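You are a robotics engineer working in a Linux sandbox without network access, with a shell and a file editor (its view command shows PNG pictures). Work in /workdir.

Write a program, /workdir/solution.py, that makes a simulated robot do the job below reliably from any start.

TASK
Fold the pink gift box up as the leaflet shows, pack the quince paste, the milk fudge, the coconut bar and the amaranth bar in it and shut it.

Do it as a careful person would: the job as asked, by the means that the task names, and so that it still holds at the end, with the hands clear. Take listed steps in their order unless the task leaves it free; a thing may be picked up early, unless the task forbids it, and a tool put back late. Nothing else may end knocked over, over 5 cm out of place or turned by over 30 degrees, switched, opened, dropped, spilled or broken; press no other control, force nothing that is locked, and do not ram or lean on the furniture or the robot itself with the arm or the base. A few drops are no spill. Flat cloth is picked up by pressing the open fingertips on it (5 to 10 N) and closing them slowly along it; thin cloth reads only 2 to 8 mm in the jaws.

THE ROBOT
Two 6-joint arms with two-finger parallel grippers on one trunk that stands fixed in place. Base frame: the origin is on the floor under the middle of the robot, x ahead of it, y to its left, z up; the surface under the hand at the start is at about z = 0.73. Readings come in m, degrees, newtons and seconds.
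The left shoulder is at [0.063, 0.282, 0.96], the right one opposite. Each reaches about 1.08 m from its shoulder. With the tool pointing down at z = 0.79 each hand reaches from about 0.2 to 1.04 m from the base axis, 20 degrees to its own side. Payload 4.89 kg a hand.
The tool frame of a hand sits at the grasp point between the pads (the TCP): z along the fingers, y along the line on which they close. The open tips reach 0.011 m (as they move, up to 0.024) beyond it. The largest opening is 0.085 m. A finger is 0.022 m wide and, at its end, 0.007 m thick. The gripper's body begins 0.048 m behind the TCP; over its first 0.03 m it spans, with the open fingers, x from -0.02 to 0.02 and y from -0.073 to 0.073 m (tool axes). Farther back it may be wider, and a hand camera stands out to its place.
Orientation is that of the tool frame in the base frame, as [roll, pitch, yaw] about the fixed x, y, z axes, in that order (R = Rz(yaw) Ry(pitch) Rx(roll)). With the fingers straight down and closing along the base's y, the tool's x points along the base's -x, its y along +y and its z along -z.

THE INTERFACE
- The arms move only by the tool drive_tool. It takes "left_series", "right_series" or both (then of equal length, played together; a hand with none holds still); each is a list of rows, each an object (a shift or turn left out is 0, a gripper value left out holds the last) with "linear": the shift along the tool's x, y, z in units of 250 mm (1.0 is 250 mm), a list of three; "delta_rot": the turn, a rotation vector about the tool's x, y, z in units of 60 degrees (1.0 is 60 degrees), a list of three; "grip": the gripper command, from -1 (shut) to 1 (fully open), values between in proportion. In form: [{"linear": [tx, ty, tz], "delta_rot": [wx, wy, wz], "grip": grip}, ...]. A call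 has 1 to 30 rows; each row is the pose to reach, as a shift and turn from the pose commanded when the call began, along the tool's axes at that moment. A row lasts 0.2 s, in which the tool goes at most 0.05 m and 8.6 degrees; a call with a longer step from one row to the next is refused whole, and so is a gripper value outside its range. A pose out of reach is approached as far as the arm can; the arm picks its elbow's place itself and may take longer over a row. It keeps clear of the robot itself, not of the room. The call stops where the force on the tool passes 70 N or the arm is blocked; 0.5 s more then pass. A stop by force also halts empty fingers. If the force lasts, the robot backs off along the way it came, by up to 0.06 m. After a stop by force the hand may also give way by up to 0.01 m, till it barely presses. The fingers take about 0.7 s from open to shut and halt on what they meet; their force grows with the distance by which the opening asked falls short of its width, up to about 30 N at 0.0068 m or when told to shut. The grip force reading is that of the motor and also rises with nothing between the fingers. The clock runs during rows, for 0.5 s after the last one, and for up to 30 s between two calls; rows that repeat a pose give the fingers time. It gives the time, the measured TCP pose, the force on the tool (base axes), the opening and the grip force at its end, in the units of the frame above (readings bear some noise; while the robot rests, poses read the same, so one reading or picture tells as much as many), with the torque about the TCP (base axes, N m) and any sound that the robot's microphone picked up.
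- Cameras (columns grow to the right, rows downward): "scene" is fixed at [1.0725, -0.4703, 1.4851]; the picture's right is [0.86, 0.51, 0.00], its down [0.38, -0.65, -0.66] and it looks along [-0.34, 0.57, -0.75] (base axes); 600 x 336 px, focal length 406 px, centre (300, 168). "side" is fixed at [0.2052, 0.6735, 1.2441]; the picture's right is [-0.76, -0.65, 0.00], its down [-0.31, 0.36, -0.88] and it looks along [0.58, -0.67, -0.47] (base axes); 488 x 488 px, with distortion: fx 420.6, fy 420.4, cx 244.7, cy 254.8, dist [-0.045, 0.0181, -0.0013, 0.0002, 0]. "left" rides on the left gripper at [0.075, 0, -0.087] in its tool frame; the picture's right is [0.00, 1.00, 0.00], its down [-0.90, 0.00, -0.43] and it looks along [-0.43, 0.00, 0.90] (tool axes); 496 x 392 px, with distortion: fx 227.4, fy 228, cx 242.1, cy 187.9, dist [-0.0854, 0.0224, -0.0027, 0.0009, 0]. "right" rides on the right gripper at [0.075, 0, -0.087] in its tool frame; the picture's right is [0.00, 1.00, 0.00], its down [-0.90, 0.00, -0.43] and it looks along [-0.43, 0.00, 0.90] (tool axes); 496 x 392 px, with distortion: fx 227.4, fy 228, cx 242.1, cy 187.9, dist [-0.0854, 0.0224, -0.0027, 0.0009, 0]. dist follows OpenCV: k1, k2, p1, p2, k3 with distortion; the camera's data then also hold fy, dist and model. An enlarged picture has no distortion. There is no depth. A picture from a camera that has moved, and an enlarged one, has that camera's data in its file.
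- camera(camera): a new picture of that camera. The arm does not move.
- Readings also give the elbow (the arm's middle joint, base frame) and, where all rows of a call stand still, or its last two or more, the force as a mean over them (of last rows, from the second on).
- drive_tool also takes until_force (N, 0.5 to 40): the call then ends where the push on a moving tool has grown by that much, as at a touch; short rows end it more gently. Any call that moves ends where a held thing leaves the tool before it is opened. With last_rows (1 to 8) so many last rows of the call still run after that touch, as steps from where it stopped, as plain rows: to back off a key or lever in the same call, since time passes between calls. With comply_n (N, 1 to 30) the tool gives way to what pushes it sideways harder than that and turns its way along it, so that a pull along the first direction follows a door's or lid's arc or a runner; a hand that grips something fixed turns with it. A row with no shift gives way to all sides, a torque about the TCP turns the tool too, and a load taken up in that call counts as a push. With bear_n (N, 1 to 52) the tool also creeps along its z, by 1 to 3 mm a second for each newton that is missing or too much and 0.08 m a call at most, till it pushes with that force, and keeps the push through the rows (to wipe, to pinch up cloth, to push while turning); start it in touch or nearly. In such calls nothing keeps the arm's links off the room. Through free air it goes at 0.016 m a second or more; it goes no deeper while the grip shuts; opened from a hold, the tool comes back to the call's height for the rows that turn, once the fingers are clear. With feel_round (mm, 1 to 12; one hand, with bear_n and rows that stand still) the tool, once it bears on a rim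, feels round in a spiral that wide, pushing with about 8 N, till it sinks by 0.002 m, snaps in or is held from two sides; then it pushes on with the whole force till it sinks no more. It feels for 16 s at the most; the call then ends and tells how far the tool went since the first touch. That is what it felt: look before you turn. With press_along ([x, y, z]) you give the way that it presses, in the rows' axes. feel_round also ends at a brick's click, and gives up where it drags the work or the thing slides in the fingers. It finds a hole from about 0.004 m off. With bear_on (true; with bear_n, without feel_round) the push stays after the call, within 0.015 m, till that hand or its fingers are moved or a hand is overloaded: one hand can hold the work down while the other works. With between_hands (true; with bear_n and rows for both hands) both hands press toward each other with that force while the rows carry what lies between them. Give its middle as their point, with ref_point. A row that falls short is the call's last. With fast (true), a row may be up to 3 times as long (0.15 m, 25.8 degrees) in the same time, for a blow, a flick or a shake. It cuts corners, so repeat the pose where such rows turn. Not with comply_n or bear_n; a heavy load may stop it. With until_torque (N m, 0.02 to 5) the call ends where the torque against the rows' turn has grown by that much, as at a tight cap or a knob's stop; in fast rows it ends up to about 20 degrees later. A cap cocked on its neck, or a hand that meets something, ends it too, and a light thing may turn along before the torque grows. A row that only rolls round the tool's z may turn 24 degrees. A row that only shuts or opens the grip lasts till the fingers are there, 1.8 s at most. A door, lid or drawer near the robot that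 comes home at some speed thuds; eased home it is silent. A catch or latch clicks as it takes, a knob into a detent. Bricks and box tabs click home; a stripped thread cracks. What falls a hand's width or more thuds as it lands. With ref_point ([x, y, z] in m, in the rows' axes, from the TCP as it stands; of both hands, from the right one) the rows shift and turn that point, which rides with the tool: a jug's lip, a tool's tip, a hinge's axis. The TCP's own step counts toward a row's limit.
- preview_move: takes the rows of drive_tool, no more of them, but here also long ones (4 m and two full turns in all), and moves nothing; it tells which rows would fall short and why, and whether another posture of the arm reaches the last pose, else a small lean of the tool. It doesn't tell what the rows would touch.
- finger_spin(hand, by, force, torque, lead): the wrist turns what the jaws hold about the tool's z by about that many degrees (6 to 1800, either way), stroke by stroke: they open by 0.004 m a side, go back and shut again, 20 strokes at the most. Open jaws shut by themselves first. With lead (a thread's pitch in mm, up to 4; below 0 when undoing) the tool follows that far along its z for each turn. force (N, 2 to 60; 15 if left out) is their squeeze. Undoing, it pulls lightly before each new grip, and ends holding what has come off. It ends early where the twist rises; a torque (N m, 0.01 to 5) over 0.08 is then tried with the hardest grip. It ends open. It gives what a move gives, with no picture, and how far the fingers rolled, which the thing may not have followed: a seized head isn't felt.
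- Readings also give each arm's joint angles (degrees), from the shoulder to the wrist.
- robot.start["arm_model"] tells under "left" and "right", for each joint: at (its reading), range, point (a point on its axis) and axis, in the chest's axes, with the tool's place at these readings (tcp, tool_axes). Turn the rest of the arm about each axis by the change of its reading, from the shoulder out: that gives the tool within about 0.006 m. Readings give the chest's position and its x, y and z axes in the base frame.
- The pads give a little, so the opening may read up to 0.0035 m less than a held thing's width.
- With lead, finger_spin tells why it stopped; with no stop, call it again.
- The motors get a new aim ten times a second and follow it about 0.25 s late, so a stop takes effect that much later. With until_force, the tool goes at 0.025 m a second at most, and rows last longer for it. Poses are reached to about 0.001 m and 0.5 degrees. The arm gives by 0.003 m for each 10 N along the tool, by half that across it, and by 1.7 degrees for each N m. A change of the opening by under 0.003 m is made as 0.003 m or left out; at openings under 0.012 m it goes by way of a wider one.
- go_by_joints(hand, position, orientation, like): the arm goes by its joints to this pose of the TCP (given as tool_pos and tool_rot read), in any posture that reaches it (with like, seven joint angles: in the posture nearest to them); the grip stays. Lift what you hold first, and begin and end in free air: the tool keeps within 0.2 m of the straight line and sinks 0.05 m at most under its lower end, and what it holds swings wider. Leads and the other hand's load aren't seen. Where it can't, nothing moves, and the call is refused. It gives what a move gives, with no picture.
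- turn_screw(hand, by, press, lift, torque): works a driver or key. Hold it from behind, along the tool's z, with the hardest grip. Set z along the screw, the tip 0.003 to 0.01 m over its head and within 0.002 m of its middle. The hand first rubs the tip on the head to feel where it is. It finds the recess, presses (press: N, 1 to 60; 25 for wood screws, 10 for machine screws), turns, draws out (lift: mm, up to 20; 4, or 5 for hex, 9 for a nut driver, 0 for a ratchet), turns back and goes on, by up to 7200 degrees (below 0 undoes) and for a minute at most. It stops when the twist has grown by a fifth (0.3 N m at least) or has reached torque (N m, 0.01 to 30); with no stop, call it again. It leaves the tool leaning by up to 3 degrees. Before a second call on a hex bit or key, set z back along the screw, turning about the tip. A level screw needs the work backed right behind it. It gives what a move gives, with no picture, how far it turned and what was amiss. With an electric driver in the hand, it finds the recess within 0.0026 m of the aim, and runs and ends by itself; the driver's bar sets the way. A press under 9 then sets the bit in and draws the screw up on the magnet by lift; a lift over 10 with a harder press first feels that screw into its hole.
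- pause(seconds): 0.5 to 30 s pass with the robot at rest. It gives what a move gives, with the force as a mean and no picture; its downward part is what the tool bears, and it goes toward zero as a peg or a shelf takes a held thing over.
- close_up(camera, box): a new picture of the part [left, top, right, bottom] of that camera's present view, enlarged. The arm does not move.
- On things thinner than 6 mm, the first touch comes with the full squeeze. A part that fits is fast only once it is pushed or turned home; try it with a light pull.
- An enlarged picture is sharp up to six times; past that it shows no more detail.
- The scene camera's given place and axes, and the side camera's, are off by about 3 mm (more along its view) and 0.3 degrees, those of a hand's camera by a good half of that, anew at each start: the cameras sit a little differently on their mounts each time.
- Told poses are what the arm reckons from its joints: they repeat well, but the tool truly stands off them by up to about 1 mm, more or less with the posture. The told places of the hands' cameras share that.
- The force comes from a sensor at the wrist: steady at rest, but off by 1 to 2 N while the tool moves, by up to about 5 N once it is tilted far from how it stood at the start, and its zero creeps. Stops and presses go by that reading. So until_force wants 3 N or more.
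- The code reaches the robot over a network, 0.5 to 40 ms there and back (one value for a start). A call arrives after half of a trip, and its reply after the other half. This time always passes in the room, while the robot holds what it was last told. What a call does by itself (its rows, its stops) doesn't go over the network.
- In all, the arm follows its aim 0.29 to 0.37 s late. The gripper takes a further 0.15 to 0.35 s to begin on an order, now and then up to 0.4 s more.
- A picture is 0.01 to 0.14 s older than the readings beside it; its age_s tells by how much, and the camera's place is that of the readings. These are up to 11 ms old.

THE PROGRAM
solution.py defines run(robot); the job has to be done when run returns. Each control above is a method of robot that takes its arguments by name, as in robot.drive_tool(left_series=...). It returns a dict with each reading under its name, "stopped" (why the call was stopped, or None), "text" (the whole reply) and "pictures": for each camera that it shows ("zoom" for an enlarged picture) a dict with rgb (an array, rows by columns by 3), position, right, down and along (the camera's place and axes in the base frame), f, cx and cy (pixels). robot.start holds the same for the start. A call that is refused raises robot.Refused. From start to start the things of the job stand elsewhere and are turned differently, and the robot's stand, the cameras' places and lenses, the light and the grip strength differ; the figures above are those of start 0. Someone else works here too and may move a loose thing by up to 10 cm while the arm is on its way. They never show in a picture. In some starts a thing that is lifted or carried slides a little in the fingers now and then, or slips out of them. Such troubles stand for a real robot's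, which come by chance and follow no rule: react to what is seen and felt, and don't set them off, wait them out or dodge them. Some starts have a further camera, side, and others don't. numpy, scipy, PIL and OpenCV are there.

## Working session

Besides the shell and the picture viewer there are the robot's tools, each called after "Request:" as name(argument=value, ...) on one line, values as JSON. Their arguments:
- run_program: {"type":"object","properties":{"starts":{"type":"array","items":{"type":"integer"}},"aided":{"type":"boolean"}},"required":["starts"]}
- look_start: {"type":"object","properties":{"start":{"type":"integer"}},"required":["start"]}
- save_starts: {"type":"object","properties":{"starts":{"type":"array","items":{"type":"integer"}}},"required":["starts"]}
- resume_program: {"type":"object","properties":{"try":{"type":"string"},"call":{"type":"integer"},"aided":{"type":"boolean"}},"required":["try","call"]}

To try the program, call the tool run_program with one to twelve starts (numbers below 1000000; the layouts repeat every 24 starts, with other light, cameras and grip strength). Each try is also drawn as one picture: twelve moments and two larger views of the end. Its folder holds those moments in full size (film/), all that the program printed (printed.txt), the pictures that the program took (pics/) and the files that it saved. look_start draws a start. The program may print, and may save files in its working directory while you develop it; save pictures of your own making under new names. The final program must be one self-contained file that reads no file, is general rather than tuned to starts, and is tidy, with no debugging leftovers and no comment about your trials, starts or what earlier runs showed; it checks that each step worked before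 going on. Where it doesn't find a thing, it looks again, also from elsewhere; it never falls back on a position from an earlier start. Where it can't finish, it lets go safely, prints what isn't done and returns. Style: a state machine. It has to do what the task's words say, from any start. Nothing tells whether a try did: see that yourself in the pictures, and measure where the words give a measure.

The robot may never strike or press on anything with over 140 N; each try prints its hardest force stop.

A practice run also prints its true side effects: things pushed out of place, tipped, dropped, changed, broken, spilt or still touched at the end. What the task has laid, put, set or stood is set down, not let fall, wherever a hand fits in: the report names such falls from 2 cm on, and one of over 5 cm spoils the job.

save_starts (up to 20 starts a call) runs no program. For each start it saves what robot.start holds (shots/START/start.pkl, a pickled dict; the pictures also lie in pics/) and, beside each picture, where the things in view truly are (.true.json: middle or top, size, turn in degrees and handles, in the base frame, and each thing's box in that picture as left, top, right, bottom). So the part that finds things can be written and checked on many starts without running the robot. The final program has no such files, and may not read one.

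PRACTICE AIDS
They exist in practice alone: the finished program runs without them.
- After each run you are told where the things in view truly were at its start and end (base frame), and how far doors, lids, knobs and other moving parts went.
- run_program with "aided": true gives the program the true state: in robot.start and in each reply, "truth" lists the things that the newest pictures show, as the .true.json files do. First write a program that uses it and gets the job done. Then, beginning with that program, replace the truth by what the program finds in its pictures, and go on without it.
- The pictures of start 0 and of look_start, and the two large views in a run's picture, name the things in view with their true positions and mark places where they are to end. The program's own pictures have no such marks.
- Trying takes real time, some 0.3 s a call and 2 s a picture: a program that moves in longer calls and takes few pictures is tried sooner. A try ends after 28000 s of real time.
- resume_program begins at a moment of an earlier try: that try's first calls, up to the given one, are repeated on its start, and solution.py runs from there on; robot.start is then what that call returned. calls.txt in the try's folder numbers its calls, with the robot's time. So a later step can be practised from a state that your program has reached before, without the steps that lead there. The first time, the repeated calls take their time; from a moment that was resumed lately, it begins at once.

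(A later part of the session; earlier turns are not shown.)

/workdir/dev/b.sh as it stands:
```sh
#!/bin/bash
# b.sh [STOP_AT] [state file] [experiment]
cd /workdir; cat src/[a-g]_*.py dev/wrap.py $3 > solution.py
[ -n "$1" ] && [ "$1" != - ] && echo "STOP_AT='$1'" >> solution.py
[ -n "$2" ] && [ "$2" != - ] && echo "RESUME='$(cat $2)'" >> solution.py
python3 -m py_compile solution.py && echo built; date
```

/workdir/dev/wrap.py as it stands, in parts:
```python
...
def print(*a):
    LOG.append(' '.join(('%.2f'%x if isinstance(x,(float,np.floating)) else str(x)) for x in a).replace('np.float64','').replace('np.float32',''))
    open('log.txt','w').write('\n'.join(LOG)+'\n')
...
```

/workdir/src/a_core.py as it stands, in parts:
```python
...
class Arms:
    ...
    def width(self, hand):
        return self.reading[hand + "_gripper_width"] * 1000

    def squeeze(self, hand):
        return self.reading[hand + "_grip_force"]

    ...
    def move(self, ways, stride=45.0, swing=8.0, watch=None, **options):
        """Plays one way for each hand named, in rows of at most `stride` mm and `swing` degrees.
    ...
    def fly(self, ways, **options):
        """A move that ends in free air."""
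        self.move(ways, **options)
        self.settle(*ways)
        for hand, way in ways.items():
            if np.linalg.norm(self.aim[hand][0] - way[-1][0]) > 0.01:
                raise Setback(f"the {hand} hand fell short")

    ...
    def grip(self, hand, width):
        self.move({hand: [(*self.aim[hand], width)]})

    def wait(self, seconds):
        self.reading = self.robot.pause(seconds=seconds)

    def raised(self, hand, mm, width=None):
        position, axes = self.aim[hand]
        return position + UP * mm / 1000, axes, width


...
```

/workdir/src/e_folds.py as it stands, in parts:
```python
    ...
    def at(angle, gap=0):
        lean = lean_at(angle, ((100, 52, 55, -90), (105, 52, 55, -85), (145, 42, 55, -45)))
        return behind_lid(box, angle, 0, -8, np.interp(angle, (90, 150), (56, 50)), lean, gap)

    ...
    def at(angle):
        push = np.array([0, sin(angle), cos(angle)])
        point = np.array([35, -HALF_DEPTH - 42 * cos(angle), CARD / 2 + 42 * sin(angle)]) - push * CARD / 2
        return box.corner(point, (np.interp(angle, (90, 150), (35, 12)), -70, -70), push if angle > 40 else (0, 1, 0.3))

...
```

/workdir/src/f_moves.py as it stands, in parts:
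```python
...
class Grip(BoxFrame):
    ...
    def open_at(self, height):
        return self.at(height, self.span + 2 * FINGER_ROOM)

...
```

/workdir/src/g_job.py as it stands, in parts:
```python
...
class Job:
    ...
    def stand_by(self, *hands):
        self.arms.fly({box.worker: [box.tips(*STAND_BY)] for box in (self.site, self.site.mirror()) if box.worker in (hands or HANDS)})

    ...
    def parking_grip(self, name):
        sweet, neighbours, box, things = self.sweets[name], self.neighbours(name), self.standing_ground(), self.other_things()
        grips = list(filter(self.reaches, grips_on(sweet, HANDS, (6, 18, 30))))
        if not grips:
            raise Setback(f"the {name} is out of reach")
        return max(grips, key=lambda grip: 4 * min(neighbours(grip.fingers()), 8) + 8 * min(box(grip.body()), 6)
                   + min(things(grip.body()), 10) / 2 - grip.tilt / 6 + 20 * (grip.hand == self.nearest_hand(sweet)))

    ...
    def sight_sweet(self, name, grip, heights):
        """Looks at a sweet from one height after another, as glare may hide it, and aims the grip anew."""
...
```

Request:
run_program(starts=[2,6,7,8,10,11,13,14], aided=true)

```text
start 2: the program ran to its end; ended at 593 s after 356 calls; force stops 0; side effects: none; picture: runs/049_start2/film.png
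truly, at the start (base frame, m): pink gift box middle [0.726, 0.099, 0.731], turned -85.0 degrees; quince paste middle [0.64, 0.437, 0.739], turned -162.0 degrees; pink gift box inside top [0.73, 0.1, 0.732], turned -85.0 degrees; milk fudge middle [0.842, -0.101, 0.739], turned 135.0 degrees; coconut bar middle [0.682, -0.167, 0.739], turned -63.0 degrees; amaranth bar middle [0.825, 0.292, 0.739], turned -125.0 degrees; pink gift box right front ear middle [0.657, -0.013, 0.731], turned to -0.0 degrees (shut 90.0, open 0.0); pink gift box right inner wall middle [0.739, -0.068, 0.731], turned to 0.0 degrees (shut 90.0, open 0.0); pink gift box right wall top middle [0.737, -0.041, 0.731], turned to 0.0 degrees (shut 90.0, open 0.0); pink gift box right outer wall middle [0.735, -0.012, 0.731], turned to -0.0 degrees (shut 90.0, open 0.0); pink gift box front wall middle [0.647, 0.093, 0.731], turned to 0.0 degrees (shut 90.0, open 0.0); pink gift box left front ear middle [0.64, 0.199, 0.731], turned to -0.0 degrees (shut 90.0, open 0.0); pink gift box right back ear middle [0.812, -0.001, 0.731], turned to 0.0 degrees (shut 90.0, open 0.0); pink gift box left inner wall middle [0.713, 0.267, 0.731], turned to 0.0 degrees (shut 90.0, open 0.0); pink gift box left wall top middle [0.715, 0.239, 0.731], turned to 0.0 degrees (shut 90.0, open 0.0); pink gift box left outer wall middle [0.717, 0.211, 0.731], turned to -0.0 degrees (shut 90.0, open 0.0)
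truly, at the end (base frame, m): pink gift box middle [0.635, 0.082, 0.731], turned -90.0 degrees; quince paste middle [0.653, 0.123, 0.741], turned -89.0 degrees; pink gift box inside top [0.639, 0.082, 0.732], turned -90.0 degrees; milk fudge middle [0.655, 0.046, 0.741], turned 90.0 degrees; coconut bar middle [0.614, 0.042, 0.741], turned -91.0 degrees; amaranth bar middle [0.614, 0.118, 0.741], turned -90.0 degrees; pink gift box left wall top middle [0.635, 0.166, 0.783], turned to 90.5 degrees (shut 90.0, open 0.0); pink gift box right wall top middle [0.636, -0.002, 0.783], turned to 89.9 degrees (shut 90.0, open 0.0); pink gift box left back ear middle [0.664, 0.166, 0.755], turned to 89.5 degrees (shut 90.0, open 0.0); pink gift box left outer wall middle [0.635, 0.168, 0.757], turned to 89.5 degrees (shut 90.0, open 0.0); pink gift box left lid wing middle [0.633, 0.16, 0.763], turned to 87.9 degrees (shut 90.0, open 0.0); pink gift box left inner wall middle [0.635, 0.163, 0.757], turned to 89.6 degrees (shut 90.0, open 0.0); pink gift box right outer wall middle [0.636, -0.004, 0.757], turned to 89.5 degrees (shut 90.0, open 0.0); pink gift box right lid wing middle [0.634, 0.004, 0.763], turned to 87.7 degrees (shut 90.0, open 0.0); pink gift box left front ear middle [0.604, 0.165, 0.756], turned to 89.5 degrees (shut 90.0, open 0.0); pink gift box right inner wall middle [0.636, 0.001, 0.758], turned to 90.4 degrees (shut 90.0, open 0.0)
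truly, parts that move: pink gift box right front ear turns from 90 (shut) to 0 (open) degrees: -0 at the start, -35 to 159.6 on the way, 89.5 at the end; pink gift box right inner wall turns from 90 (shut) to 0 (open) degrees: 0 at the start, 0 to 103.2 on the way, 90.4 at the end; pink gift box right wall top turns from 90 (shut) to 0 (open) degrees: 0 at the start, -0.1 to 102.9 on the way, 89.9 at the end; pink gift box right outer wall turns from 90 (shut) to 0 (open) degrees: -0 at the start, -0 to 90.4 on the way, 89.5 at the end; pink gift box front wall turns from 90 (shut) to 0 (open) degrees: 0 at the start, 0 to 151.7 on the way, 89.1 at the end; pink gift box left front ear turns from 90 (shut) to 0 (open) degrees: -0 at the start, -35 to 160.6 on the way, 89.5 at the end; pink gift box right back ear turns from 90 (shut) to 0 (open) degrees: 0 at the start, -27.7 to 150.5 on the way, 89.5 at the end; pink gift box left inner wall turns from 90 (shut) to 0 (open) degrees: 0 at the start, 0 to 107.7 on the way, 89.6 at the end

start 6: the program ran to its end; ended at 584 s after 359 calls; force stops 0; side effects: none; picture: runs/049_start6/film.png
truly, at the start (base frame, m): pink gift box middle [0.755, 0.004, 0.731], turned -50.0 degrees; quince paste middle [0.638, 0.294, 0.739], turned 103.0 degrees; pink gift box inside top [0.759, 0.007, 0.732], turned -50.0 degrees; milk fudge middle [0.842, -0.253, 0.739], turned -48.0 degrees; coconut bar middle [0.652, -0.302, 0.739], turned 71.0 degrees; amaranth bar middle [0.723, 0.294, 0.739], turned 87.0 degrees; pink gift box front wall middle [0.695, -0.047, 0.731], turned to 0.0 degrees (shut 90.0, open 0.0); pink gift box right front ear middle [0.764, -0.128, 0.731], turned to -0.0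 degrees (shut 90.0, open 0.0); pink gift box left inner wall middle [0.648, 0.133, 0.731], turned to 0.0 degrees (shut 90.0, open 0.0); pink gift box left front ear middle [0.627, 0.036, 0.731], turned to -0.0 degrees (shut 90.0, open 0.0); pink gift box left wall top middle [0.666, 0.112, 0.731], turned to 0.0 degrees (shut 90.0, open 0.0); pink gift box right outer wall middle [0.827, -0.082, 0.731], turned to -0.0 degrees (shut 90.0, open 0.0); brass wing nut middle [0.79, 0.397, 0.83], turned -90.0 degrees; pink gift box right wall top middle [0.845, -0.104, 0.731], turned to 0.0 degrees (shut 90.0, open 0.0); pink gift box left outer wall middle [0.684, 0.09, 0.731], turned to -0.0 degrees (shut 90.0, open 0.0); pink gift box right inner wall middle [0.863, -0.125, 0.731], turned to 0.0 degrees (shut 90.0, open 0.0)
truly, at the end (base frame, m): pink gift box middle [0.636, -0.001, 0.731], turned -90.0 degrees; quince paste middle [0.656, 0.039, 0.741], turned 90.0 degrees; pink gift box inside top [0.64, -0.001, 0.732], turned -90.0 degrees; milk fudge middle [0.655, -0.039, 0.741], turned -91.0 degrees; coconut bar middle [0.615, -0.041, 0.741], turned 90.0 degrees; amaranth bar middle [0.616, 0.036, 0.741], turned 89.0 degrees; pink gift box right wall top middle [0.636, -0.085, 0.783], turned to 90.8 degrees (shut 90.0, open 0.0); pink gift box left wall top middle [0.635, 0.083, 0.783], turned to 88.9 degrees (shut 90.0, open 0.0); pink gift box right back ear middle [0.666, -0.085, 0.755], turned to 89.5 degrees (shut 90.0, open 0.0); pink gift box right outer wall middle [0.636, -0.087, 0.757], turned to 89.5 degrees (shut 90.0, open 0.0); pink gift box right lid wing middle [0.635, -0.079, 0.763], turned to 87.8 degrees (shut 90.0, open 0.0); pink gift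 box right inner wall middle [0.636, -0.083, 0.757], turned to 89.3 degrees (shut 90.0, open 0.0); pink gift box right front ear middle [0.606, -0.085, 0.756], turned to 89.5 degrees (shut 90.0, open 0.0); pink gift box left lid wing middle [0.634, 0.077, 0.763], turned to 88.8 degrees (shut 90.0, open 0.0); pink gift box left outer wall middle [0.635, 0.085, 0.757], turned to 89.5 degrees (shut 90.0, open 0.0); pink gift box left inner wall middle [0.635, 0.08, 0.758], turned to 90.3 degrees (shut 90.0, open 0.0)
truly, parts that move: pink gift box front wall turns from 90 (shut) to 0 (open) degrees: 0 at the start, 0 to 151.7 on the way, 89.1 at the end; pink gift box right front ear turns from 90 (shut) to 0 (open) degrees: -0 at the start, -35.1 to 160.3 on the way, 89.5 at the end; pink gift box left inner wall turns from 90 (shut) to 0 (open) degrees: 0 at the start, 0 to 108.7 on the way, 90.3 at the end; pink gift box left front ear turns from 90 (shut) to 0 (open) degrees: -0 at the start, -35.1 to 159.2 on the way, 89.5 at the end; pink gift box left wall top turns from 90 (shut) to 0 (open) degrees: 0 at the start, -0.1 to 103 on the way, 88.9 at the end; pink gift box right outer wall turns from 90 (shut) to 0 (open) degrees: -0 at the start, -0 to 90.5 on the way, 89.5 at the end; pink gift box right wall top turns from 90 (shut) to 0 (open) degrees: 0 at the start, -0.1 to 102.1 on the way, 90.8 at the end; pink gift box left outer wall turns from 90 (shut) to 0 (open) degrees: -0 at the start, -0 to 90.5 on the way, 89.5 at the end

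start 7: the program ran to its end; ended at 436 s after 337 calls; force stops 0; side effects: none; picture: runs/049_start7/film.png
truly, at the start (base frame, m): pink gift box middle [0.775, -0.052, 0.731], turned -98.0 degrees; quince paste middle [0.608, 0.176, 0.739], turned 96.0 degrees; pink gift box inside top [0.779, -0.052, 0.732], turned -98.0 degrees; milk fudge middle [0.85, -0.25, 0.739], turned -138.0 degrees; coconut bar middle [0.983, -0.207, 0.739], turned 64.0 degrees; amaranth bar middle [0.685, 0.267, 0.739], turned 85.0 degrees; brass wing nut middle [0.79, 0.397, 0.83], turned -90.0 degrees; pink gift box right front ear middle [0.683, -0.146, 0.731], turned to -0.0 degrees (shut 90.0, open 0.0); pink gift box right inner wall middle [0.751, -0.218, 0.731], turned to 0.0 degrees (shut 90.0, open 0.0); pink gift box right wall top middle [0.755, -0.191, 0.731], turned to 0.0 degrees (shut 90.0, open 0.0); pink gift box right outer wall middle [0.759, -0.163, 0.731], turned to -0.0 degrees (shut 90.0, open 0.0); mill bridge middle [0.79, 0.461, 0.819], turned -90.0 degrees; pink gift box left front ear middle [0.714, 0.065, 0.731], turned to -0.0 degrees (shut 90.0, open 0.0); pink gift box front wall middle [0.697, -0.04, 0.731], turned to 0.0 degrees (shut 90.0, open 0.0); pink gift box left inner wall middle [0.8, 0.114, 0.731], turned to 0.0 degrees (shut 90.0, open 0.0); pink gift box left wall top middle [0.796, 0.087, 0.731], turned to 0.0 degrees (shut 90.0, open 0.0)
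truly, at the end (base frame, m): pink gift box middle [0.775, -0.052, 0.731], turned -98.0 degrees; quince paste middle [0.608, 0.176, 0.739], turned 96.0 degrees; pink gift box inside top [0.779, -0.052, 0.732], turned -98.0 degrees; milk fudge middle [0.85, -0.25, 0.739], turned -138.0 degrees; coconut bar middle [0.984, -0.241, 0.739], turned 90.0 degrees; amaranth bar middle [0.685, 0.267, 0.739], turned 85.0 degrees; brass wing nut middle [0.79, 0.397, 0.83], turned -90.0 degrees
truly, parts that move: pink gift box right front ear turns from 90 (shut) to 0 (open) degrees: -0 at the start, -0 to -0 on the way, -0 at the end; pink gift box right inner wall turns from 90 (shut) to 0 (open) degrees: 0 at the start, 0 to 0 on the way, 0 at the end; pink gift box right wall top turns from 90 (shut) to 0 (open) degrees: 0 at the start, 0 to 0 on the way, 0 at the end; pink gift box right outer wall turns from 90 (shut) to 0 (open) degrees: -0 at the start, -0 to -0 on the way, -0 at the end; pink gift box left front ear turns from 90 (shut) to 0 (open) degrees: -0 at the start, -0 to -0 on the way, -0 at the end; pink gift box front wall turns from 90 (shut) to 0 (open) degrees: 0 at the start, 0 to 0 on the way, 0 at the end; pink gift box left inner wall turns from 90 (shut) to 0 (open) degrees: 0 at the start, 0 to 0 on the way, 0 at the end; pink gift box left wall top turns from 90 (shut) to 0 (open) degrees: 0 at the start, 0 to 0 on the way, 0 at the end

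start 8: the program ran to its end; ended at 441 s after 335 calls; force stops 0; side effects: none; picture: runs/049_start8/film.png
truly, at the start (base frame, m): pink gift box middle [0.771, -0.033, 0.731], turned -111.0 degrees; quince paste middle [0.697, 0.208, 0.739], turned 113.0 degrees; pink gift box inside top [0.775, -0.035, 0.732], turned -111.0 degrees; milk fudge middle [0.896, -0.246, 0.739], turned -10.0 degrees; coconut bar middle [0.75, -0.302, 0.739], turned 3.0 degrees; amaranth bar middle [1.004, 0.172, 0.739], turned 73.0 degrees; brass wing nut middle [0.84, 0.347, 0.83], turned -90.0 degrees; mill bridge middle [0.84, 0.411, 0.819], turned -90.0 degrees; pink gift box left front ear middle [0.737, 0.094, 0.731], turned to -0.0 degrees (shut 90.0, open 0.0); brass wing nut middle [0.84, 0.475, 0.83], turned -90.0 degrees; pink gift box left inner wall middle [0.832, 0.124, 0.731], turned to 0.0 degrees (shut 90.0, open 0.0); pink gift box left wall top middle [0.821, 0.098, 0.731], turned to 0.0 degrees (shut 90.0, open 0.0); pink gift box left outer wall middle [0.811, 0.071, 0.731], turned to -0.0 degrees (shut 90.0, open 0.0); new grinding disc middle [0.92, 0.271, 0.742], turned -90.0 degrees; pink gift box right inner wall middle [0.71, -0.19, 0.731], turned to 0.0 degrees (shut 90.0, open 0.0); pink gift box right wall top middle [0.72, -0.164, 0.731], turned to 0.0 degrees (shut 90.0, open 0.0)
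truly, at the end (base frame, m): pink gift box middle [0.771, -0.033, 0.731], turned -111.0 degrees; quince paste middle [0.697, 0.208, 0.739], turned 113.0 degrees; pink gift box inside top [0.775, -0.035, 0.732], turned -111.0 degrees; milk fudge middle [0.805, -0.299, 0.739], turned -90.0 degrees; coconut bar middle [0.714, -0.358, 0.739], turned 5.0 degrees; amaranth bar middle [0.952, 0.132, 0.739], turned 90.0 degrees; brass wing nut middle [0.84, 0.347, 0.83], turned -90.0 degrees
truly, parts that move: pink gift box left front ear turns from 90 (shut) to 0 (open) degrees: -0 at the start, -0 to -0 on the way, -0 at the end; pink gift box left inner wall turns from 90 (shut) to 0 (open) degrees: 0 at the start, 0 to 0 on the way, 0 at the end; pink gift box left wall top turns from 90 (shut) to 0 (open) degrees: 0 at the start, 0 to 0 on the way, 0 at the end; pink gift box left outer wall turns from 90 (shut) to 0 (open) degrees: -0 at the start, -0 to -0 on the way, -0 at the end; pink gift box right inner wall turns from 90 (shut) to 0 (open) degrees: 0 at the start, 0 to 0 on the way, 0 at the end; pink gift box right wall top turns from 90 (shut) to 0 (open) degrees: 0 at the start, 0 to 0 on the way, 0 at the end; pink gift box right outer wall turns from 90 (shut) to 0 (open) degrees: -0 at the start, -0 to -0 on the way, -0 at the end; pink gift box right back ear turns from 90 (shut) to 0 (open) degrees: 0 at the start, 0 to 0 on the way, 0 at the end

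start 10: the program ran to its end; ended at 600 s after 356 calls; force stops 0; side effects: sweet quince broken; picture: runs/049_start10/film.png
truly, at the start (base frame, m): pink gift box middle [0.688, -0.105, 0.731], turned -84.0 degrees; quince paste middle [0.919, 0.088, 0.739], turned 30.0 degrees; pink gift box inside top [0.692, -0.105, 0.732], turned -84.0 degrees; milk fudge middle [0.74, -0.383, 0.739], turned 2.0 degrees; coconut bar middle [0.881, -0.323, 0.739], turned 100.0 degrees; amaranth bar middle [0.748, 0.147, 0.739], turned -9.0 degrees; pink gift box left inner wall middle [0.671, 0.062, 0.731], turned to 0.0 degrees (shut 90.0, open 0.0); pink gift box left front ear middle [0.6, -0.007, 0.731], turned to -0.0 degrees (shut 90.0, open 0.0); pink gift box left wall top middle [0.674, 0.034, 0.731], turned to 0.0 degrees (shut 90.0, open 0.0); pink gift box left outer wall middle [0.677, 0.006, 0.731], turned to -0.0 degrees (shut 90.0, open 0.0); brass wing nut middle [0.79, 0.297, 0.83], turned -90.0 degrees; pink gift box left back ear middle [0.755, 0.009, 0.731], turned to 0.0 degrees (shut 90.0, open 0.0); pink gift box front wall middle [0.61, -0.114, 0.731], turned to 0.0 degrees (shut 90.0, open 0.0); mill bridge middle [0.79, 0.361, 0.819], turned -90.0 degrees; pink gift box right inner wall middle [0.706, -0.273, 0.731], turned to 0.0 degrees (shut 90.0, open 0.0); pink gift box right front ear middle [0.622, -0.219, 0.731], turned to -0.0 degrees (shut 90.0, open 0.0)
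truly, at the end (base frame, m): pink gift box middle [0.633, -0.122, 0.731], turned -90.0 degrees; quince paste middle [0.648, -0.082, 0.741], turned 90.0 degrees; pink gift box inside top [0.637, -0.122, 0.732], turned -90.0 degrees; milk fudge middle [0.651, -0.159, 0.741], turned -90.0 degrees; coconut bar middle [0.611, -0.163, 0.741], turned 90.0 degrees; amaranth bar middle [0.612, -0.086, 0.741], turned 90.0 degrees; pink gift box right wall top middle [0.633, -0.205, 0.783], turned to 90.8 degrees (shut 90.0, open 0.0); pink gift box left wall top middle [0.633, -0.038, 0.783], turned to 90.7 degrees (shut 90.0, open 0.0); pink gift box right back ear middle [0.663, -0.205, 0.755], turned to 89.5 degrees (shut 90.0, open 0.0); pink gift box right outer wall middle [0.633, -0.208, 0.757], turned to 89.5 degrees (shut 90.0, open 0.0); pink gift box right lid wing middle [0.631, -0.2, 0.763], turned to 87.8 degrees (shut 90.0, open 0.0); pink gift box right inner wall middle [0.633, -0.203, 0.757], turned to 89.4 degrees (shut 90.0, open 0.0); pink gift box left lid wing middle [0.631, -0.043, 0.763], turned to 87.7 degrees (shut 90.0, open 0.0); pink gift box left outer wall middle [0.633, -0.036, 0.757], turned to 89.5 degrees (shut 90.0, open 0.0); pink gift box right front ear middle [0.602, -0.205, 0.756], turned to 89.5 degrees (shut 90.0, open 0.0); pink gift box left inner wall middle [0.633, -0.04, 0.757], turned to 89.5 degrees (shut 90.0, open 0.0)
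truly, parts that move: pink gift box left inner wall turns from 90 (shut) to 0 (open) degrees: 0 at the start, 0 to 104.4 on the way, 89.5 at the end; pink gift box left front ear turns from 90 (shut) to 0 (open) degrees: -0 at the start, -29.3 to 157.9 on the way, 89.5 at the end; pink gift box left wall top turns from 90 (shut) to 0 (open) degrees: 0 at the start, -0.1 to 103 on the way, 90.7 at the end; pink gift box left outer wall turns from 90 (shut) to 0 (open) degrees: -0 at the start, -0 to 90.5 on the way, 89.5 at the end; pink gift box left back ear turns from 90 (shut) to 0 (open) degrees: 0 at the start, -27.7 to 150.8 on the way, 89.5 at the end; pink gift box front wall turns from 90 (shut) to 0 (open) degrees: 0 at the start, 0 to 150.5 on the way, 89.1 at the end; pink gift box right inner wall turns from 90 (shut) to 0 (open) degrees: 0 at the start, 0 to 106.8 on the way, 89.4 at the end; pink gift box right front ear turns from 90 (shut) to 0 (open) degrees: -0 at the start, -29.3 to 160.9 on the way, 89.5 at the end

start 11: the program ran to its end; ended at 562 s after 337 calls; force stops 0; side effects: none; picture: runs/049_start11/film.png
truly, at the start (base frame, m): pink gift box middle [0.686, 0.089, 0.731], turned -93.0 degrees; quince paste middle [0.704, 0.414, 0.739], turned 1.0 degrees; pink gift box inside top [0.69, 0.089, 0.732], turned -93.0 degrees; milk fudge middle [0.861, -0.141, 0.739], turned 87.0 degrees; coconut bar middle [0.67, -0.191, 0.739], turned 150.0 degrees; amaranth bar middle [0.921, 0.273, 0.739], turned 64.0 degrees; brass wing nut middle [0.79, 0.497, 0.83], turned -90.0 degrees; pink gift box left inner wall middle [0.696, 0.257, 0.731], turned to 0.0 degrees (shut 90.0, open 0.0); pink gift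 box left wall top middle [0.694, 0.229, 0.731], turned to 0.0 degrees (shut 90.0, open 0.0); pink gift box left front ear middle [0.614, 0.2, 0.731], turned to -0.0 degrees (shut 90.0, open 0.0); pink gift box left outer wall middle [0.692, 0.201, 0.731], turned to -0.0 degrees (shut 90.0, open 0.0); mill bridge middle [0.79, 0.561, 0.819], turned -90.0 degrees; pink gift box right front ear middle [0.602, -0.013, 0.731], turned to -0.0 degrees (shut 90.0, open 0.0); pink gift box right inner wall middle [0.677, -0.079, 0.731], turned to 0.0 degrees (shut 90.0, open 0.0); pink gift box left back ear middle [0.77, 0.191, 0.731], turned to 0.0 degrees (shut 90.0, open 0.0); pink gift box right wall top middle [0.678, -0.051, 0.731], turned to 0.0 degrees (shut 90.0, open 0.0)
truly, at the end (base frame, m): pink gift box middle [0.632, 0.082, 0.731], turned -90.0 degrees; quince paste middle [0.65, 0.124, 0.741], turned -90.0 degrees; pink gift box inside top [0.636, 0.082, 0.732], turned -90.0 degrees; milk fudge middle [0.65, 0.047, 0.741], turned 90.0 degrees; coconut bar middle [0.608, 0.041, 0.741], turned 89.0 degrees; amaranth bar middle [0.611, 0.118, 0.741], turned 91.0 degrees; pink gift box left wall top middle [0.632, 0.166, 0.783], turned to 91.3 degrees (shut 90.0, open 0.0); pink gift box right wall top middle [0.631, -0.002, 0.783], turned to 89.2 degrees (shut 90.0, open 0.0); pink gift box left back ear middle [0.662, 0.166, 0.755], turned to 89.5 degrees (shut 90.0, open 0.0); pink gift box left outer wall middle [0.632, 0.168, 0.757], turned to 89.5 degrees (shut 90.0, open 0.0); pink gift box left lid wing middle [0.63, 0.16, 0.764], turned to 87.8 degrees (shut 90.0, open 0.0); pink gift box left inner wall middle [0.632, 0.163, 0.757], turned to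 88.8 degrees (shut 90.0, open 0.0); pink gift box right lid wing middle [0.629, 0.004, 0.764], turned to 88.7 degrees (shut 90.0, open 0.0); pink gift box right outer wall middle [0.631, -0.004, 0.757], turned to 89.5 degrees (shut 90.0, open 0.0); pink gift box left front ear middle [0.601, 0.166, 0.756], turned to 89.5 degrees (shut 90.0, open 0.0); pink gift box right inner wall middle [0.631, 0.001, 0.758], turned to 90.0 degrees (shut 90.0, open 0.0)
truly, parts that move: pink gift box left inner wall turns from 90 (shut) to 0 (open) degrees: 0 at the start, 0 to 105.5 on the way, 88.8 at the end; pink gift box left wall top turns from 90 (shut) to 0 (open) degrees: 0 at the start, -0.1 to 101.8 on the way, 91.3 at the end; pink gift box left front ear turns from 90 (shut) to 0 (open) degrees: -0 at the start, -34.3 to 161.3 on the way, 89.5 at the end; pink gift box left outer wall turns from 90 (shut) to 0 (open) degrees: -0 at the start, -0 to 90.5 on the way, 89.5 at the end; pink gift box right front ear turns from 90 (shut) to 0 (open) degrees: -0 at the start, -34.3 to 158.6 on the way, 89.5 at the end; pink gift box right inner wall turns from 90 (shut) to 0 (open) degrees: 0 at the start, 0 to 103.2 on the way, 90 at the end; pink gift box left back ear turns from 90 (shut) to 0 (open) degrees: 0 at the start, -27.7 to 150.5 on the way, 89.5 at the end; pink gift box right wall top turns from 90 (shut) to 0 (open) degrees: 0 at the start, -0.1 to 102.9 on the way, 89.2 at the end

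start 13: the program ran to its end; ended at 561 s after 333 calls; force stops 0; side effects: none; picture: runs/049_start13/film.png
truly, at the start (base frame, m): pink gift box middle [0.726, -0.032, 0.731], turned -68.0 degrees; quince paste middle [0.704, 0.214, 0.739], turned 148.0 degrees; pink gift box inside top [0.73, -0.03, 0.732], turned -68.0 degrees; milk fudge middle [0.743, -0.29, 0.739], turned 158.0 degrees; coconut bar middle [0.645, -0.258, 0.739], turned 111.0 degrees; amaranth bar middle [0.705, 0.318, 0.739], turned 65.0 degrees; brass wing nut middle [0.79, 0.397, 0.83], turned -90.0 degrees; mill bridge middle [0.79, 0.461, 0.819], turned -90.0 degrees; brass wing nut middle [0.79, 0.525, 0.83], turned -90.0 degrees; pink gift box right front ear middle [0.694, -0.16, 0.731], turned to -0.0 degrees (shut 90.0, open 0.0); new grinding disc middle [0.87, 0.321, 0.742], turned -90.0 degrees; pink gift box left inner wall middle [0.663, 0.124, 0.731], turned to 0.0 degrees (shut 90.0, open 0.0); pink gift box right inner wall middle [0.79, -0.187, 0.731], turned to 0.0 degrees (shut 90.0, open 0.0); pink gift box right wall top middle [0.779, -0.162, 0.731], turned to 0.0 degrees (shut 90.0, open 0.0); pink gift box right outer wall middle [0.769, -0.135, 0.731], turned to -0.0 degrees (shut 90.0, open 0.0); pink gift box left wall top middle [0.673, 0.098, 0.731], turned to 0.0 degrees (shut 90.0, open 0.0)
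truly, at the end (base frame, m): pink gift box middle [0.633, -0.022, 0.731], turned -89.0 degrees; quince paste middle [0.651, 0.019, 0.741], turned 90.0 degrees; pink gift box inside top [0.637, -0.022, 0.732], turned -89.0 degrees; milk fudge middle [0.652, -0.058, 0.741], turned 91.0 degrees; coconut bar middle [0.611, -0.064, 0.741], turned 90.0 degrees; amaranth bar middle [0.61, 0.014, 0.741], turned 93.0 degrees; pink gift box right wall top middle [0.634, -0.106, 0.783], turned to 89.2 degrees (shut 90.0, open 0.0); pink gift box left wall top middle [0.632, 0.062, 0.783], turned to 90.4 degrees (shut 90.0, open 0.0); pink gift box right back ear middle [0.664, -0.105, 0.755], turned to 89.5 degrees (shut 90.0, open 0.0); pink gift box right outer wall middle [0.634, -0.108, 0.757], turned to 89.5 degrees (shut 90.0, open 0.0); pink gift box right lid wing middle [0.632, -0.1, 0.763], turned to 88.8 degrees (shut 90.0, open 0.0); pink gift box right inner wall middle [0.634, -0.103, 0.758], turned to 90.0 degrees (shut 90.0, open 0.0); pink gift box right front ear middle [0.603, -0.106, 0.756], turned to 89.5 degrees (shut 90.0, open 0.0); pink gift box left lid wing middle [0.63, 0.056, 0.763], turned to 88.8 degrees (shut 90.0, open 0.0); pink gift box left outer wall middle [0.632, 0.064, 0.757], turned to 89.5 degrees (shut 90.0, open 0.0); pink gift box left inner wall middle [0.632, 0.059, 0.757], turned to 88.8 degrees (shut 90.0, open 0.0)
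truly, parts that move: pink gift box right front ear turns from 90 (shut) to 0 (open) degrees: -0 at the start, -36 to 161.9 on the way, 89.5 at the end; pink gift box left inner wall turns from 90 (shut) to 0 (open) degrees: 0 at the start, 0 to 107.4 on the way, 88.8 at the end; pink gift box right inner wall turns from 90 (shut) to 0 (open) degrees: 0 at the start, 0 to 102.8 on the way, 90 at the end; pink gift box right wall top turns from 90 (shut) to 0 (open) degrees: 0 at the start, -0.1 to 101.7 on the way, 89.2 at the end; pink gift box right outer wall turns from 90 (shut) to 0 (open) degrees: -0 at the start, -0 to 90.5 on the way, 89.5 at the end; pink gift box left wall top turns from 90 (shut) to 0 (open) degrees: 0 at the start, 0 to 102.9 on the way, 90.4 at the end; pink gift box left back ear turns from 90 (shut) to 0 (open) degrees: 0 at the start, -27.7 to 151 on the way, 89.5 at the end; pink gift box left lid wing turns from 90 (shut) to 0 (open) degrees: 0 at the start, 0 to 143.7 on the way, 88.8 at the end

start 14: the program ran to its end; ended at 412 s after 335 calls; force stops 0; side effects: none; picture: runs/049_start14/film.png
truly, at the start (base frame, m): pink gift box middle [0.73, 0.071, 0.731], turned -81.0 degrees; quince paste middle [0.712, 0.351, 0.739], turned -28.0 degrees; pink gift box inside top [0.734, 0.072, 0.732], turned -81.0 degrees; milk fudge middle [0.935, -0.087, 0.739], turned 82.0 degrees; coconut bar middle [0.841, -0.162, 0.739], turned -117.0 degrees; amaranth bar middle [0.936, 0.256, 0.739], turned -25.0 degrees; brass wing nut middle [0.84, 0.497, 0.83], turned -90.0 degrees; mill bridge middle [0.84, 0.561, 0.819], turned -90.0 degrees; pink gift box left inner wall middle [0.705, 0.237,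 0.731], turned to 0.0 degrees (shut 90.0, open 0.0); pink gift box left wall top middle [0.709, 0.21, 0.731], turned to 0.0 degrees (shut 90.0, open 0.0); pink gift box right front ear middle [0.669, -0.046, 0.731], turned to -0.0 degrees (shut 90.0, open 0.0); brass wing nut middle [0.84, 0.625, 0.83], turned -90.0 degrees; pink gift box left outer wall middle [0.713, 0.182, 0.731], turned to -0.0 degrees (shut 90.0, open 0.0); pink gift box left front ear middle [0.637, 0.165, 0.731], turned to -0.0 degrees (shut 90.0, open 0.0); pink gift box left back ear middle [0.791, 0.188, 0.731], turned to 0.0 degrees (shut 90.0, open 0.0); new grinding disc middle [0.92, 0.421, 0.742], turned -90.0 degrees
truly, at the end (base frame, m): pink gift box middle [0.73, 0.071, 0.731], turned -81.0 degrees; quince paste middle [0.71, 0.39, 0.739], turned -90.0 degrees; pink gift box inside top [0.734, 0.072, 0.732], turned -81.0 degrees; milk fudge middle [0.953, -0.125, 0.739], turned 90.0 degrees; coconut bar middle [0.841, -0.162, 0.739], turned -117.0 degrees; amaranth bar middle [0.936, 0.256, 0.739], turned -25.0 degrees
truly, parts that move: pink gift box left inner wall turns from 90 (shut) to 0 (open) degrees: 0 at the start, 0 to 0 on the way, 0 at the end; pink gift box left wall top turns from 90 (shut) to 0 (open) degrees: 0 at the start, 0 to 0 on the way, 0 at the end; pink gift box right front ear turns from 90 (shut) to 0 (open) degrees: -0 at the start, -0 to -0 on the way, -0 at the end; pink gift box left outer wall turns from 90 (shut) to 0 (open) degrees: -0 at the start, -0 to -0 on the way, -0 at the end; pink gift box left front ear turns from 90 (shut) to 0 (open) degrees: -0 at the start, -0 to -0 on the way, -0 at the end; pink gift box left back ear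 turns from 90 (shut) to 0 (open) degrees: 0 at the start, 0 to 0 on the way, 0 at the end; pink gift box right outer wall turns from 90 (shut) to 0 (open) degrees: -0 at the start, -0 to -0 on the way, -0 at the end; pink gift box right wall top turns from 90 (shut) to 0 (open) degrees: 0 at the start, 0 to 0 on the way, 0 at the end
```

```bash
cd /workdir; for s in 7 8 14; do echo == $s; cut -c1-150 runs/049_start$s/log.txt | head -22; done; echo; head -30 runs/049_start10/log.txt | cut -c1-170; grep "pick" runs/049_start10/log.txt
```

```text
== 7
#2 SURVEY 14s 775,-52,-98.3 e(0,-0,0) site [592.   0.] 1 coc0.78e5 qui0.70e2 mil0.56e4 ama0.45e1
   pick 28 coc r 58 18 w=57.9 F=6.5 ([0.983, -0.207, 0.739], 64.0) [ 1. -3.]
#15 PARK 40s 775,-52,-98.3 e(0,-0,0)
#33 SURVEY 44s 775,-52,-98.4 e(0,-0,0)
   pick 51 coc r 58 18 w=57.9 F=6.3 ([0.984, -0.24, 0.739], 90.0) [ 1. -3.]
#38 PARK 70s 775,-52,-98.4 e(0,-0,0)
#56 SURVEY 75s 776,-52,-98.3 e(0,-1,0)
   pick 74 coc r 58 18 w=57.9 F=7.4 ([0.984, -0.241, 0.739], 90.0) [ 1. -3.]
#61 PARK 100s 776,-52,-98.3 e(0,-1,0)
#79 SURVEY 105s 775,-52,-98.3 e(-0,-0,0)
   pick 97 coc r 58 18 w=57.9 F=6.5 ([0.983, -0.24, 0.739], 90.0) [ 1. -3.]
#84 PARK 130s 775,-52,-98.3 e(-0,-0,0)
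#102 SURVEY 135s 775,-52,-98.3 e(0,-0,0)
   pick 120 coc r 58 18 w=57.9 F=6.8 ([0.983, -0.24, 0.739], 90.0) [ 1. -3.]
#107 PARK 160s 775,-52,-98.3 e(0,-0,0)
#125 SURVEY 165s 775,-52,-98.3 e(0,-0,0)
   pick 143 coc r 58 18 w=57.9 F=6.0 ([0.984, -0.24, 0.739], 90.0) [ 1. -3.]
#130 PARK 190s 775,-52,-98.3 e(0,-0,0)
#148 SURVEY 194s 776,-52,-98.3 e(0,-1,0)
   pick 166 coc r 58 18 w=57.9 F=6.4 ([0.983, -0.24, 0.739], 90.0) [ 1. -4.]
#153 PARK 221s 776,-52,-98.3 e(0,-1,0)
#171 SURVEY 226s 775,-52,-98.3 e(0,-0,0)
== 8
#2 SURVEY 14s 771,-33,-111.3 e(0,0,0) site [642. -85.] 1 coc0.80e3 qui0.60e2 mil0.53e3 ama0.34e4
   pick 29 coc r 58 6 w=82.5 F=0.0 ([0.714, -0.358, 0.739], 5.0) None
#15 PARK 32s 771,-33,-111.3 e(0,0,0)
PARK: the coconut bar is not where it was
#29 RECOVER 36s 771,-33,-111.3 e(0,0,0)
#31 SURVEY 41s 771,-33,-111.3 e(0,-0,0)
   pick 49 mil r 58 6 w=56.1 F=2.7 ([0.896, -0.246, 0.739], -10.0) [ 2. -1.]
#36 PARK 69s 771,-33,-111.3 e(0,-0,0)
#54 SURVEY 74s 771,-33,-111.3 e(0,0,0)
   pick 72 ama l 58 30 w=56.4 F=4.0 ([1.004, 0.172, 0.739], 73.0) [-1. -4.]
#59 PARK 102s 771,-33,-111.3 e(0,0,0)
#77 SURVEY 106s 771,-33,-111.2 e(0,0,0)
   pick 95 ama l 58 18 w=56.4 F=4.0 ([0.964, 0.132, 0.739], 90.0) [-0. -3.]
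#82 PARK 132s 771,-33,-111.2 e(0,0,0)
#100 SURVEY 138s 771,-33,-111.3 e(0,0,0)
   pick 118 ama l 58 18 w=56.4 F=4.6 ([0.953, 0.132, 0.739], 90.0) [-0. -4.]
#105 PARK 164s 771,-33,-111.3 e(0,0,0)
#123 SURVEY 169s 771,-33,-111.3 e(0,-0,0)
   pick 141 ama l 58 18 w=56.4 F=4.2 ([0.954, 0.131, 0.739], 90.0) [-0. -4.]
#128 PARK 194s 771,-33,-111.3 e(0,-0,0)
#146 SURVEY 199s 771,-33,-111.3 e(0,0,0)
   pick 164 ama l 58 18 w=56.4 F=4.2 ([0.953, 0.132, 0.739], 90.0) [-0. -3.]
== 14
#2 SURVEY 13s 730,71,-81.4 e(-0,0,0) site [640. 100.] -1 coc0.77e1 qui0.60e1 mil0.51e3 ama0.38e2
   pick 28 qui l 58 6 w=50.3 F=4.0 ([0.712, 0.351, 0.739], -28.0) [-0. -1.]
#15 PARK 38s 730,71,-81.4 e(-0,0,0)
#33 SURVEY 43s 730,71,-81.4 e(-0,0,0)
   pick 51 mil r 58 18 w=56.1 F=5.2 ([0.935, -0.087, 0.739], 82.0) [ 0. -1.]
#38 PARK 68s 730,71,-81.4 e(-0,0,0)
#56 SURVEY 73s 730,71,-81.4 e(-0,0,0)
   pick 74 mil r 58 18 w=55.8 F=4.6 ([0.937, -0.12, 0.739], 90.0) [ 1. -2.]
#61 PARK 97s 730,71,-81.4 e(-0,0,0)
#79 SURVEY 102s 730,71,-81.4 e(-0,0,0)
   pick 97 mil r 58 18 w=55.8 F=3.9 ([0.936, -0.12, 0.739], 90.0) [-0. -2.]
#84 PARK 126s 730,71,-81.4 e(-0,0,0)
#102 SURVEY 131s 729,71,-81.4 e(-0,1,0)
   pick 120 mil r 58 18 w=55.8 F=4.8 ([0.937, -0.119, 0.739], 90.0) [-0. -2.]
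#107 PARK 156s 729,71,-81.4 e(-0,1,0)
#125 SURVEY 160s 730,71,-81.4 e(-0,1,0)
   pick 143 mil r 58 18 w=55.8 F=4.8 ([0.938, -0.12, 0.739], 90.0) [ 1. -2.]
#130 PARK 184s 730,71,-81.4 e(-0,1,0)
#148 SURVEY 189s 730,71,-81.4 e(-0,0,0)
   pick 166 mil r 58 18 w=55.8 F=4.4 ([0.938, -0.12, 0.739], 90.0) [ 1. -1.]
#153 PARK 211s 730,71,-81.4 e(-0,0,0)
#171 SURVEY 216s 729,71,-81.4 e(-0,1,0)

#2 SURVEY 15s 689,-106,-84.1 e(-1,-0,0) site [ 592. -120.] 1 coc0.68e3 qui0.54e3 mil0.51e2 ama0.47e2
   pick 28 coc r 58 6 w=58.3 F=5.8 ([0.881, -0.323, 0.739], 100.0) [ 1. -2.]
#15 PARK 42s 689,-106,-84.1 e(-1,-0,0)
#33 SURVEY 47s 688,-106,-84.1 e(-1,-0,0)
   pick 51 qui l 34 18 w=29.7 F=1.3 ([0.919, 0.088, 0.739], 30.0) [-0. -1.]
   ! 52 park/carry row 1 (left hand): the held thing left the tool l:z0.782 w29.7 F1.2
#38 PARK 73s 688,-106,-84.1 e(-1,-0,0)
PARK: the sweet has slipped out of the fingers
#54 RECOVER 77s 688,-106,-84.1 e(-1,-0,0)
   ! 57 survey/views_from_above  heard: thud
#56 SURVEY 82s 689,-106,-84.1 e(-1,-1,0)
   pick 74 ama l 34 6 w=33.2 F=3.7 ([0.732, 0.151, 0.739], -6.0) [ 0. -1.]
#61 PARK 109s 689,-106,-84.1 e(-1,-1,0)
#79 SURVEY 114s 689,-106,-84.1 e(-1,-0,0)
#84 DRAG 131s 689,-106,-84.1 e(-1,-0,0)
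#94 SURVEY 136s 605,-120,-88.8 e(-1,-0,-0)
#99 DRAG 153s 605,-120,-88.8 e(-1,-0,-0)
#109 SURVEY 168s 594,-120,-89.7 e(-1,0,-0)
#122 BACK_WALL 205s 594,-120,-89.7 e(-1,-1,1) bw=84/83 l=-16/-16
#140 FRONT_WALL 228s 594,-120,-89.7 e(0,1,1) fw=90/88
   pinch_front_wall w=2.0 F=18.1
#149 EARS 268s 594,-120,-89.7 e(1,1,-0) bw=76/77 lfe=99/92 lbe=93/88
   pinch_front_wall w=2.0 F=17.9
#165 EARS 310s 594,-120,-89.7 e(0,1,-0) bw=80/78 rfe=96/94 rbe=87/87
#181 SIDE_WALLS 325s 594,-120,-89.7 e(0,1,-0) bw=87/86 l=0/2
   ! 199 press_side_wall/bear  heard: click, click
#189 SIDE_WALLS 350s 594,-120,-89.7 e(0,1,-0) row=90/? rwt=90/91 riw=90/?
   pinch_front_wall w=2.0 F=18.0
   ! 217 press_side_wall/bear  heard: click, click
#203 SIDE_WALLS 382s 594,-120,-89.7 e(0,-0,-0) low=90/? lwt=90/? liw=90/?
   pick 28 coc r 58 6 w=58.3 F=5.8 ([0.881, -0.323, 0.739], 100.0) [ 1. -2.]
   pick 51 qui l 34 18 w=29.7 F=1.3 ([0.919, 0.088, 0.739], 30.0) [-0. -1.]
   pick 74 ama l 34 6 w=33.2 F=3.7 ([0.732, 0.151, 0.739], -6.0) [ 0. -1.]
   pick 241 qui l 58 20 w=50.8 F=3.2 ([0.78, 0.115, 0.739], 83.0) [-1. -5.]
   pick 262 mil r 58 20 w=56.1 F=4.4 ([0.74, -0.383, 0.739], 2.0) [ 1. -2.]
   pick 283 coc r 58 6 w=58.1 F=5.2 ([0.93, -0.336, 0.739], 90.0) [ 0. -2.]
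   pick 304 ama l 58 6 w=56.3 F=4.6 ([0.715, 0.168, 0.739], 85.0) [-1. -2.]
```

```bash
cd /workdir; cat > dev/x52.py <<'E'
def experiment(job,spy):
    a=job.arms; name='quince paste'; grip=job.parking_grip(name); h=grip.hand
    job.stand_by()
    def rd(tag,n=4):
        o=[f'{a.width(h):.1f}/{a.squeeze(h)}']
        for i in range(n): a.wait(0.5); o.append(f'{a.width(h):.1f}/{a.squeeze(h)}')
        print(tag,*o)
    for w in (63,49,39,28.7,25.7):
        a.grip(h,w); rd(f'empty {w}')
    a.fly({h:[a.raised(h,30)]}); rd('moved')
    a.fly({h:[grip.open_at(130)]})
    for heights in ((100,140),(40,70,100)): grip=job.sight_sweet(name,grip,heights)
    a.fly({h:[grip.open_at(30)]}); a.fly({h:[grip.open_at(0)]},stride=16); a.move({h:[grip.at(0,grip.span+5)]*3}); rd('39',1)
    a.grip(h,28.7); rd('hold 28.7',10)
    a.fly({h:[grip.at(10)]}); rd('lifted',6)
    spy.camera(camera=h)
    a.grip(h,25.7); rd('hold 25.7',10)
    a.fly({h:[grip.at(0.5)]}); a.move({h:[grip.open_at(0.5)]*2}); a.fly({h:[grip.open_at(90)]})
E
dev/b.sh - runs/049_start10/state_38.b64 dev/x52.py
```

```text
built
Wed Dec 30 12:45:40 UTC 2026
```

Request:
resume_program(try="049_start10", call=38, aided=true)

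```text
start 10: the program ran to its end; ended at 127 s after 78 calls; force stops 0; side effects: sweet quince broken; picture: runs/050_start10/film.png
truly, at the start (base frame, m): pink gift box middle [0.688, -0.105, 0.731], turned -84.0 degrees; quince paste middle [0.919, 0.088, 0.739], turned 30.0 degrees; pink gift box inside top [0.692, -0.105, 0.732], turned -84.0 degrees; milk fudge middle [0.74, -0.383, 0.739], turned 2.0 degrees; coconut bar middle [0.881, -0.323, 0.739], turned 100.0 degrees; amaranth bar middle [0.748, 0.147, 0.739], turned -9.0 degrees; pink gift box left inner wall middle [0.671, 0.062, 0.731], turned to 0.0 degrees (shut 90.0, open 0.0); pink gift box left front ear middle [0.6, -0.007, 0.731], turned to -0.0 degrees (shut 90.0, open 0.0); pink gift box left wall top middle [0.674, 0.034, 0.731], turned to 0.0 degrees (shut 90.0, open 0.0); pink gift box left outer wall middle [0.677, 0.006, 0.731], turned to -0.0 degrees (shut 90.0, open 0.0); brass wing nut middle [0.79, 0.297, 0.83], turned -90.0 degrees; pink gift box left back ear middle [0.755, 0.009, 0.731], turned to 0.0 degrees (shut 90.0, open 0.0); pink gift box front wall middle [0.61, -0.114, 0.731], turned to 0.0 degrees (shut 90.0, open 0.0); mill bridge middle [0.79, 0.361, 0.819], turned -90.0 degrees; pink gift box right inner wall middle [0.706, -0.273, 0.731], turned to 0.0 degrees (shut 90.0, open 0.0); pink gift box right front ear middle [0.622, -0.219, 0.731], turned to -0.0 degrees (shut 90.0, open 0.0)
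truly, at the end (base frame, m): pink gift box middle [0.688, -0.105, 0.731], turned -84.0 degrees; quince paste middle [0.919, 0.088, 0.739], turned 30.0 degrees; pink gift box inside top [0.692, -0.105, 0.732], turned -84.0 degrees; milk fudge middle [0.74, -0.383, 0.739], turned 2.0 degrees; coconut bar middle [0.93, -0.336, 0.739], turned 90.0 degrees; amaranth bar middle [0.748, 0.147, 0.739], turned -9.0 degrees; pink gift box left lid wing middle [0.837, 0.007, 0.731], turned to 0.0 degrees (shut 90.0, open 0.0); new grinding disc middle [0.87, 0.221, 0.742], turned -90.0 degrees; pink gift box tuck flap middle [0.92, -0.081, 0.731], turned to -0.0 degrees (shut 90.0, open 0.0); pink gift box left back ear middle [0.755, 0.009, 0.731], turned to 0.0 degrees (shut 90.0, open 0.0); pink gift box lid middle [0.845, -0.089, 0.731], turned to -0.0 degrees (shut 90.0, open 0.0); brass wing nut middle [0.79, 0.297, 0.83], turned -90.0 degrees; pink gift box right inner wall middle [0.706, -0.273, 0.731], turned to 0.0 degrees (shut 90.0, open 0.0); pink gift box back wall middle [0.768, -0.097, 0.731], turned to -0.0 degrees (shut 90.0, open 0.0); pink gift box right front ear middle [0.622, -0.219, 0.731], turned to -0.0 degrees (shut 90.0, open 0.0); pink gift box right wall top middle [0.703, -0.245, 0.731], turned to 0.0 degrees (shut 90.0, open 0.0)
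truly, parts that move: pink gift box left inner wall turns from 90 (shut) to 0 (open) degrees: 0 at the start, 0 to 0 on the way, 0 at the end; pink gift box left front ear turns from 90 (shut) to 0 (open) degrees: -0 at the start, -0 to -0 on the way, -0 at the end; pink gift box left wall top turns from 90 (shut) to 0 (open) degrees: 0 at the start, 0 to 0 on the way, 0 at the end; pink gift box left outer wall turns from 90 (shut) to 0 (open) degrees: -0 at the start, -0 to -0 on the way, -0 at the end; pink gift box left back ear turns from 90 (shut) to 0 (open) degrees: 0 at the start, 0 to 0 on the way, 0 at the end; pink gift box front wall turns from 90 (shut) to 0 (open) degrees: 0 at the start, 0 to 0 on the way, 0 at the end; pink gift box right inner wall turns from 90 (shut) to 0 (open) degrees: 0 at the start, 0 to 0 on the way, 0 at the end; pink gift box right front ear turns from 90 (shut) to 0 (open) degrees: -0 at the start, -0 to -0 on the way, -0 at the end
```

```bash
cd /workdir; cat runs/050*/log.txt; grep -h "pick.* qui" runs/04[89]*/log.txt | cut -c1-50
```

```text
empty 63 63.1/0.1 63.1/0.0 63.1/0.2 63.1/0.2 63.1/0.0
empty 49 49.3/0.1 49.3/0.1 49.3/0.0 49.3/0.0 49.3/0.1
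empty 39 39.2/0.0 39.2/0.2 39.2/0.1 39.2/0.0 39.2/0.1
empty 28.7 29.3/0.1 29.3/0.1 29.3/0.1 29.3/0.1 29.3/0.1
empty 25.7 25.3/0.1 25.3/0.0 25.3/0.0 25.3/0.1 25.3/0.0
moved 25.3/0.0 25.3/0.1 25.3/0.1 25.3/0.0 25.3/0.0
39 39.2/0.1 39.2/0.1
hold 28.7 29.7/9.8 29.3/1.7 28.8/0.7 28.8/0.9 28.8/1.0 28.8/1.4 28.8/1.3 28.8/0.9 28.8/0.6 28.8/0.8 28.8/0.8
   ! 94 experiment row 1 (left hand): the held thing left the tool l:z0.768 w29.3 F0.9
lifted 28.8/1.5 28.8/1.4 29.3/1.0 28.8/1.6 28.8/1.7 29.3/1.3 28.8/1.2
hold 25.7 26.4/3.4 26.4/3.1 26.4/3.4 26.4/3.5 26.4/3.1 26.4/3.5 26.4/3.5 26.4/3.1 26.4/3.4 26.4/3.5 26.4/3.2
[127s #116] end
   pick 241 qui l 58 20 w=50.8 F=3.2 ([0.706, 0.41
   pick 265 qui l 58 20 w=50.4 F=4.1 ([0.712, 0.44
   pick 96 qui l 34 6 w=29.7 F=3.6 ([0.822, 0.201,
   pick 279 qui l 58 20 w=50.0 F=3.3 ([0.734, 0.28
   pick 28 qui l 34 6 w=29.3 F=3.8 ([0.619, 0.22, 
   pick 242 qui l 58 20 w=50.4 F=3.7 ([0.618, 0.31
   pick 264 qui l 58 20 w=50.5 F=3.7 ([0.64, 0.437
   pick 233 qui l 58 20 w=50.4 F=3.6 ([0.63, 0.257
   pick 235 qui l 58 20 w=50.3 F=4.1 ([0.665, 0.39
   pick 28 qui l 58 6 w=50.8 F=3.6 ([0.715, 0.254,
   pick 233 qui l 58 20 w=50.8 F=3.7 ([0.692, 0.27
   pick 51 qui l 34 18 w=29.7 F=1.3 ([0.919, 0.088
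   pick 241 qui l 58 20 w=50.8 F=3.2 ([0.78, 0.115
   pick 196 qui l 58 20 w=50.7 F=3.8 ([0.704, 0.41
   pick 51 qui l 58 6 w=50.8 F=4.2 ([0.704, 0.214,
   pick 218 qui l 58 20 w=50.4 F=4.2 ([0.76, 0.211
   pick 28 qui l 58 6 w=50.3 F=4.0 ([0.712, 0.351,
   pick 241 qui l 58 20 w=50.8 F=3.3 ([0.64, 0.437
   pick 219 qui l 58 20 w=82.0 F=0.1 ([0.671, 0.34
   pick 244 qui l 58 20 w=50.8 F=3.7 ([0.671, 0.34
```

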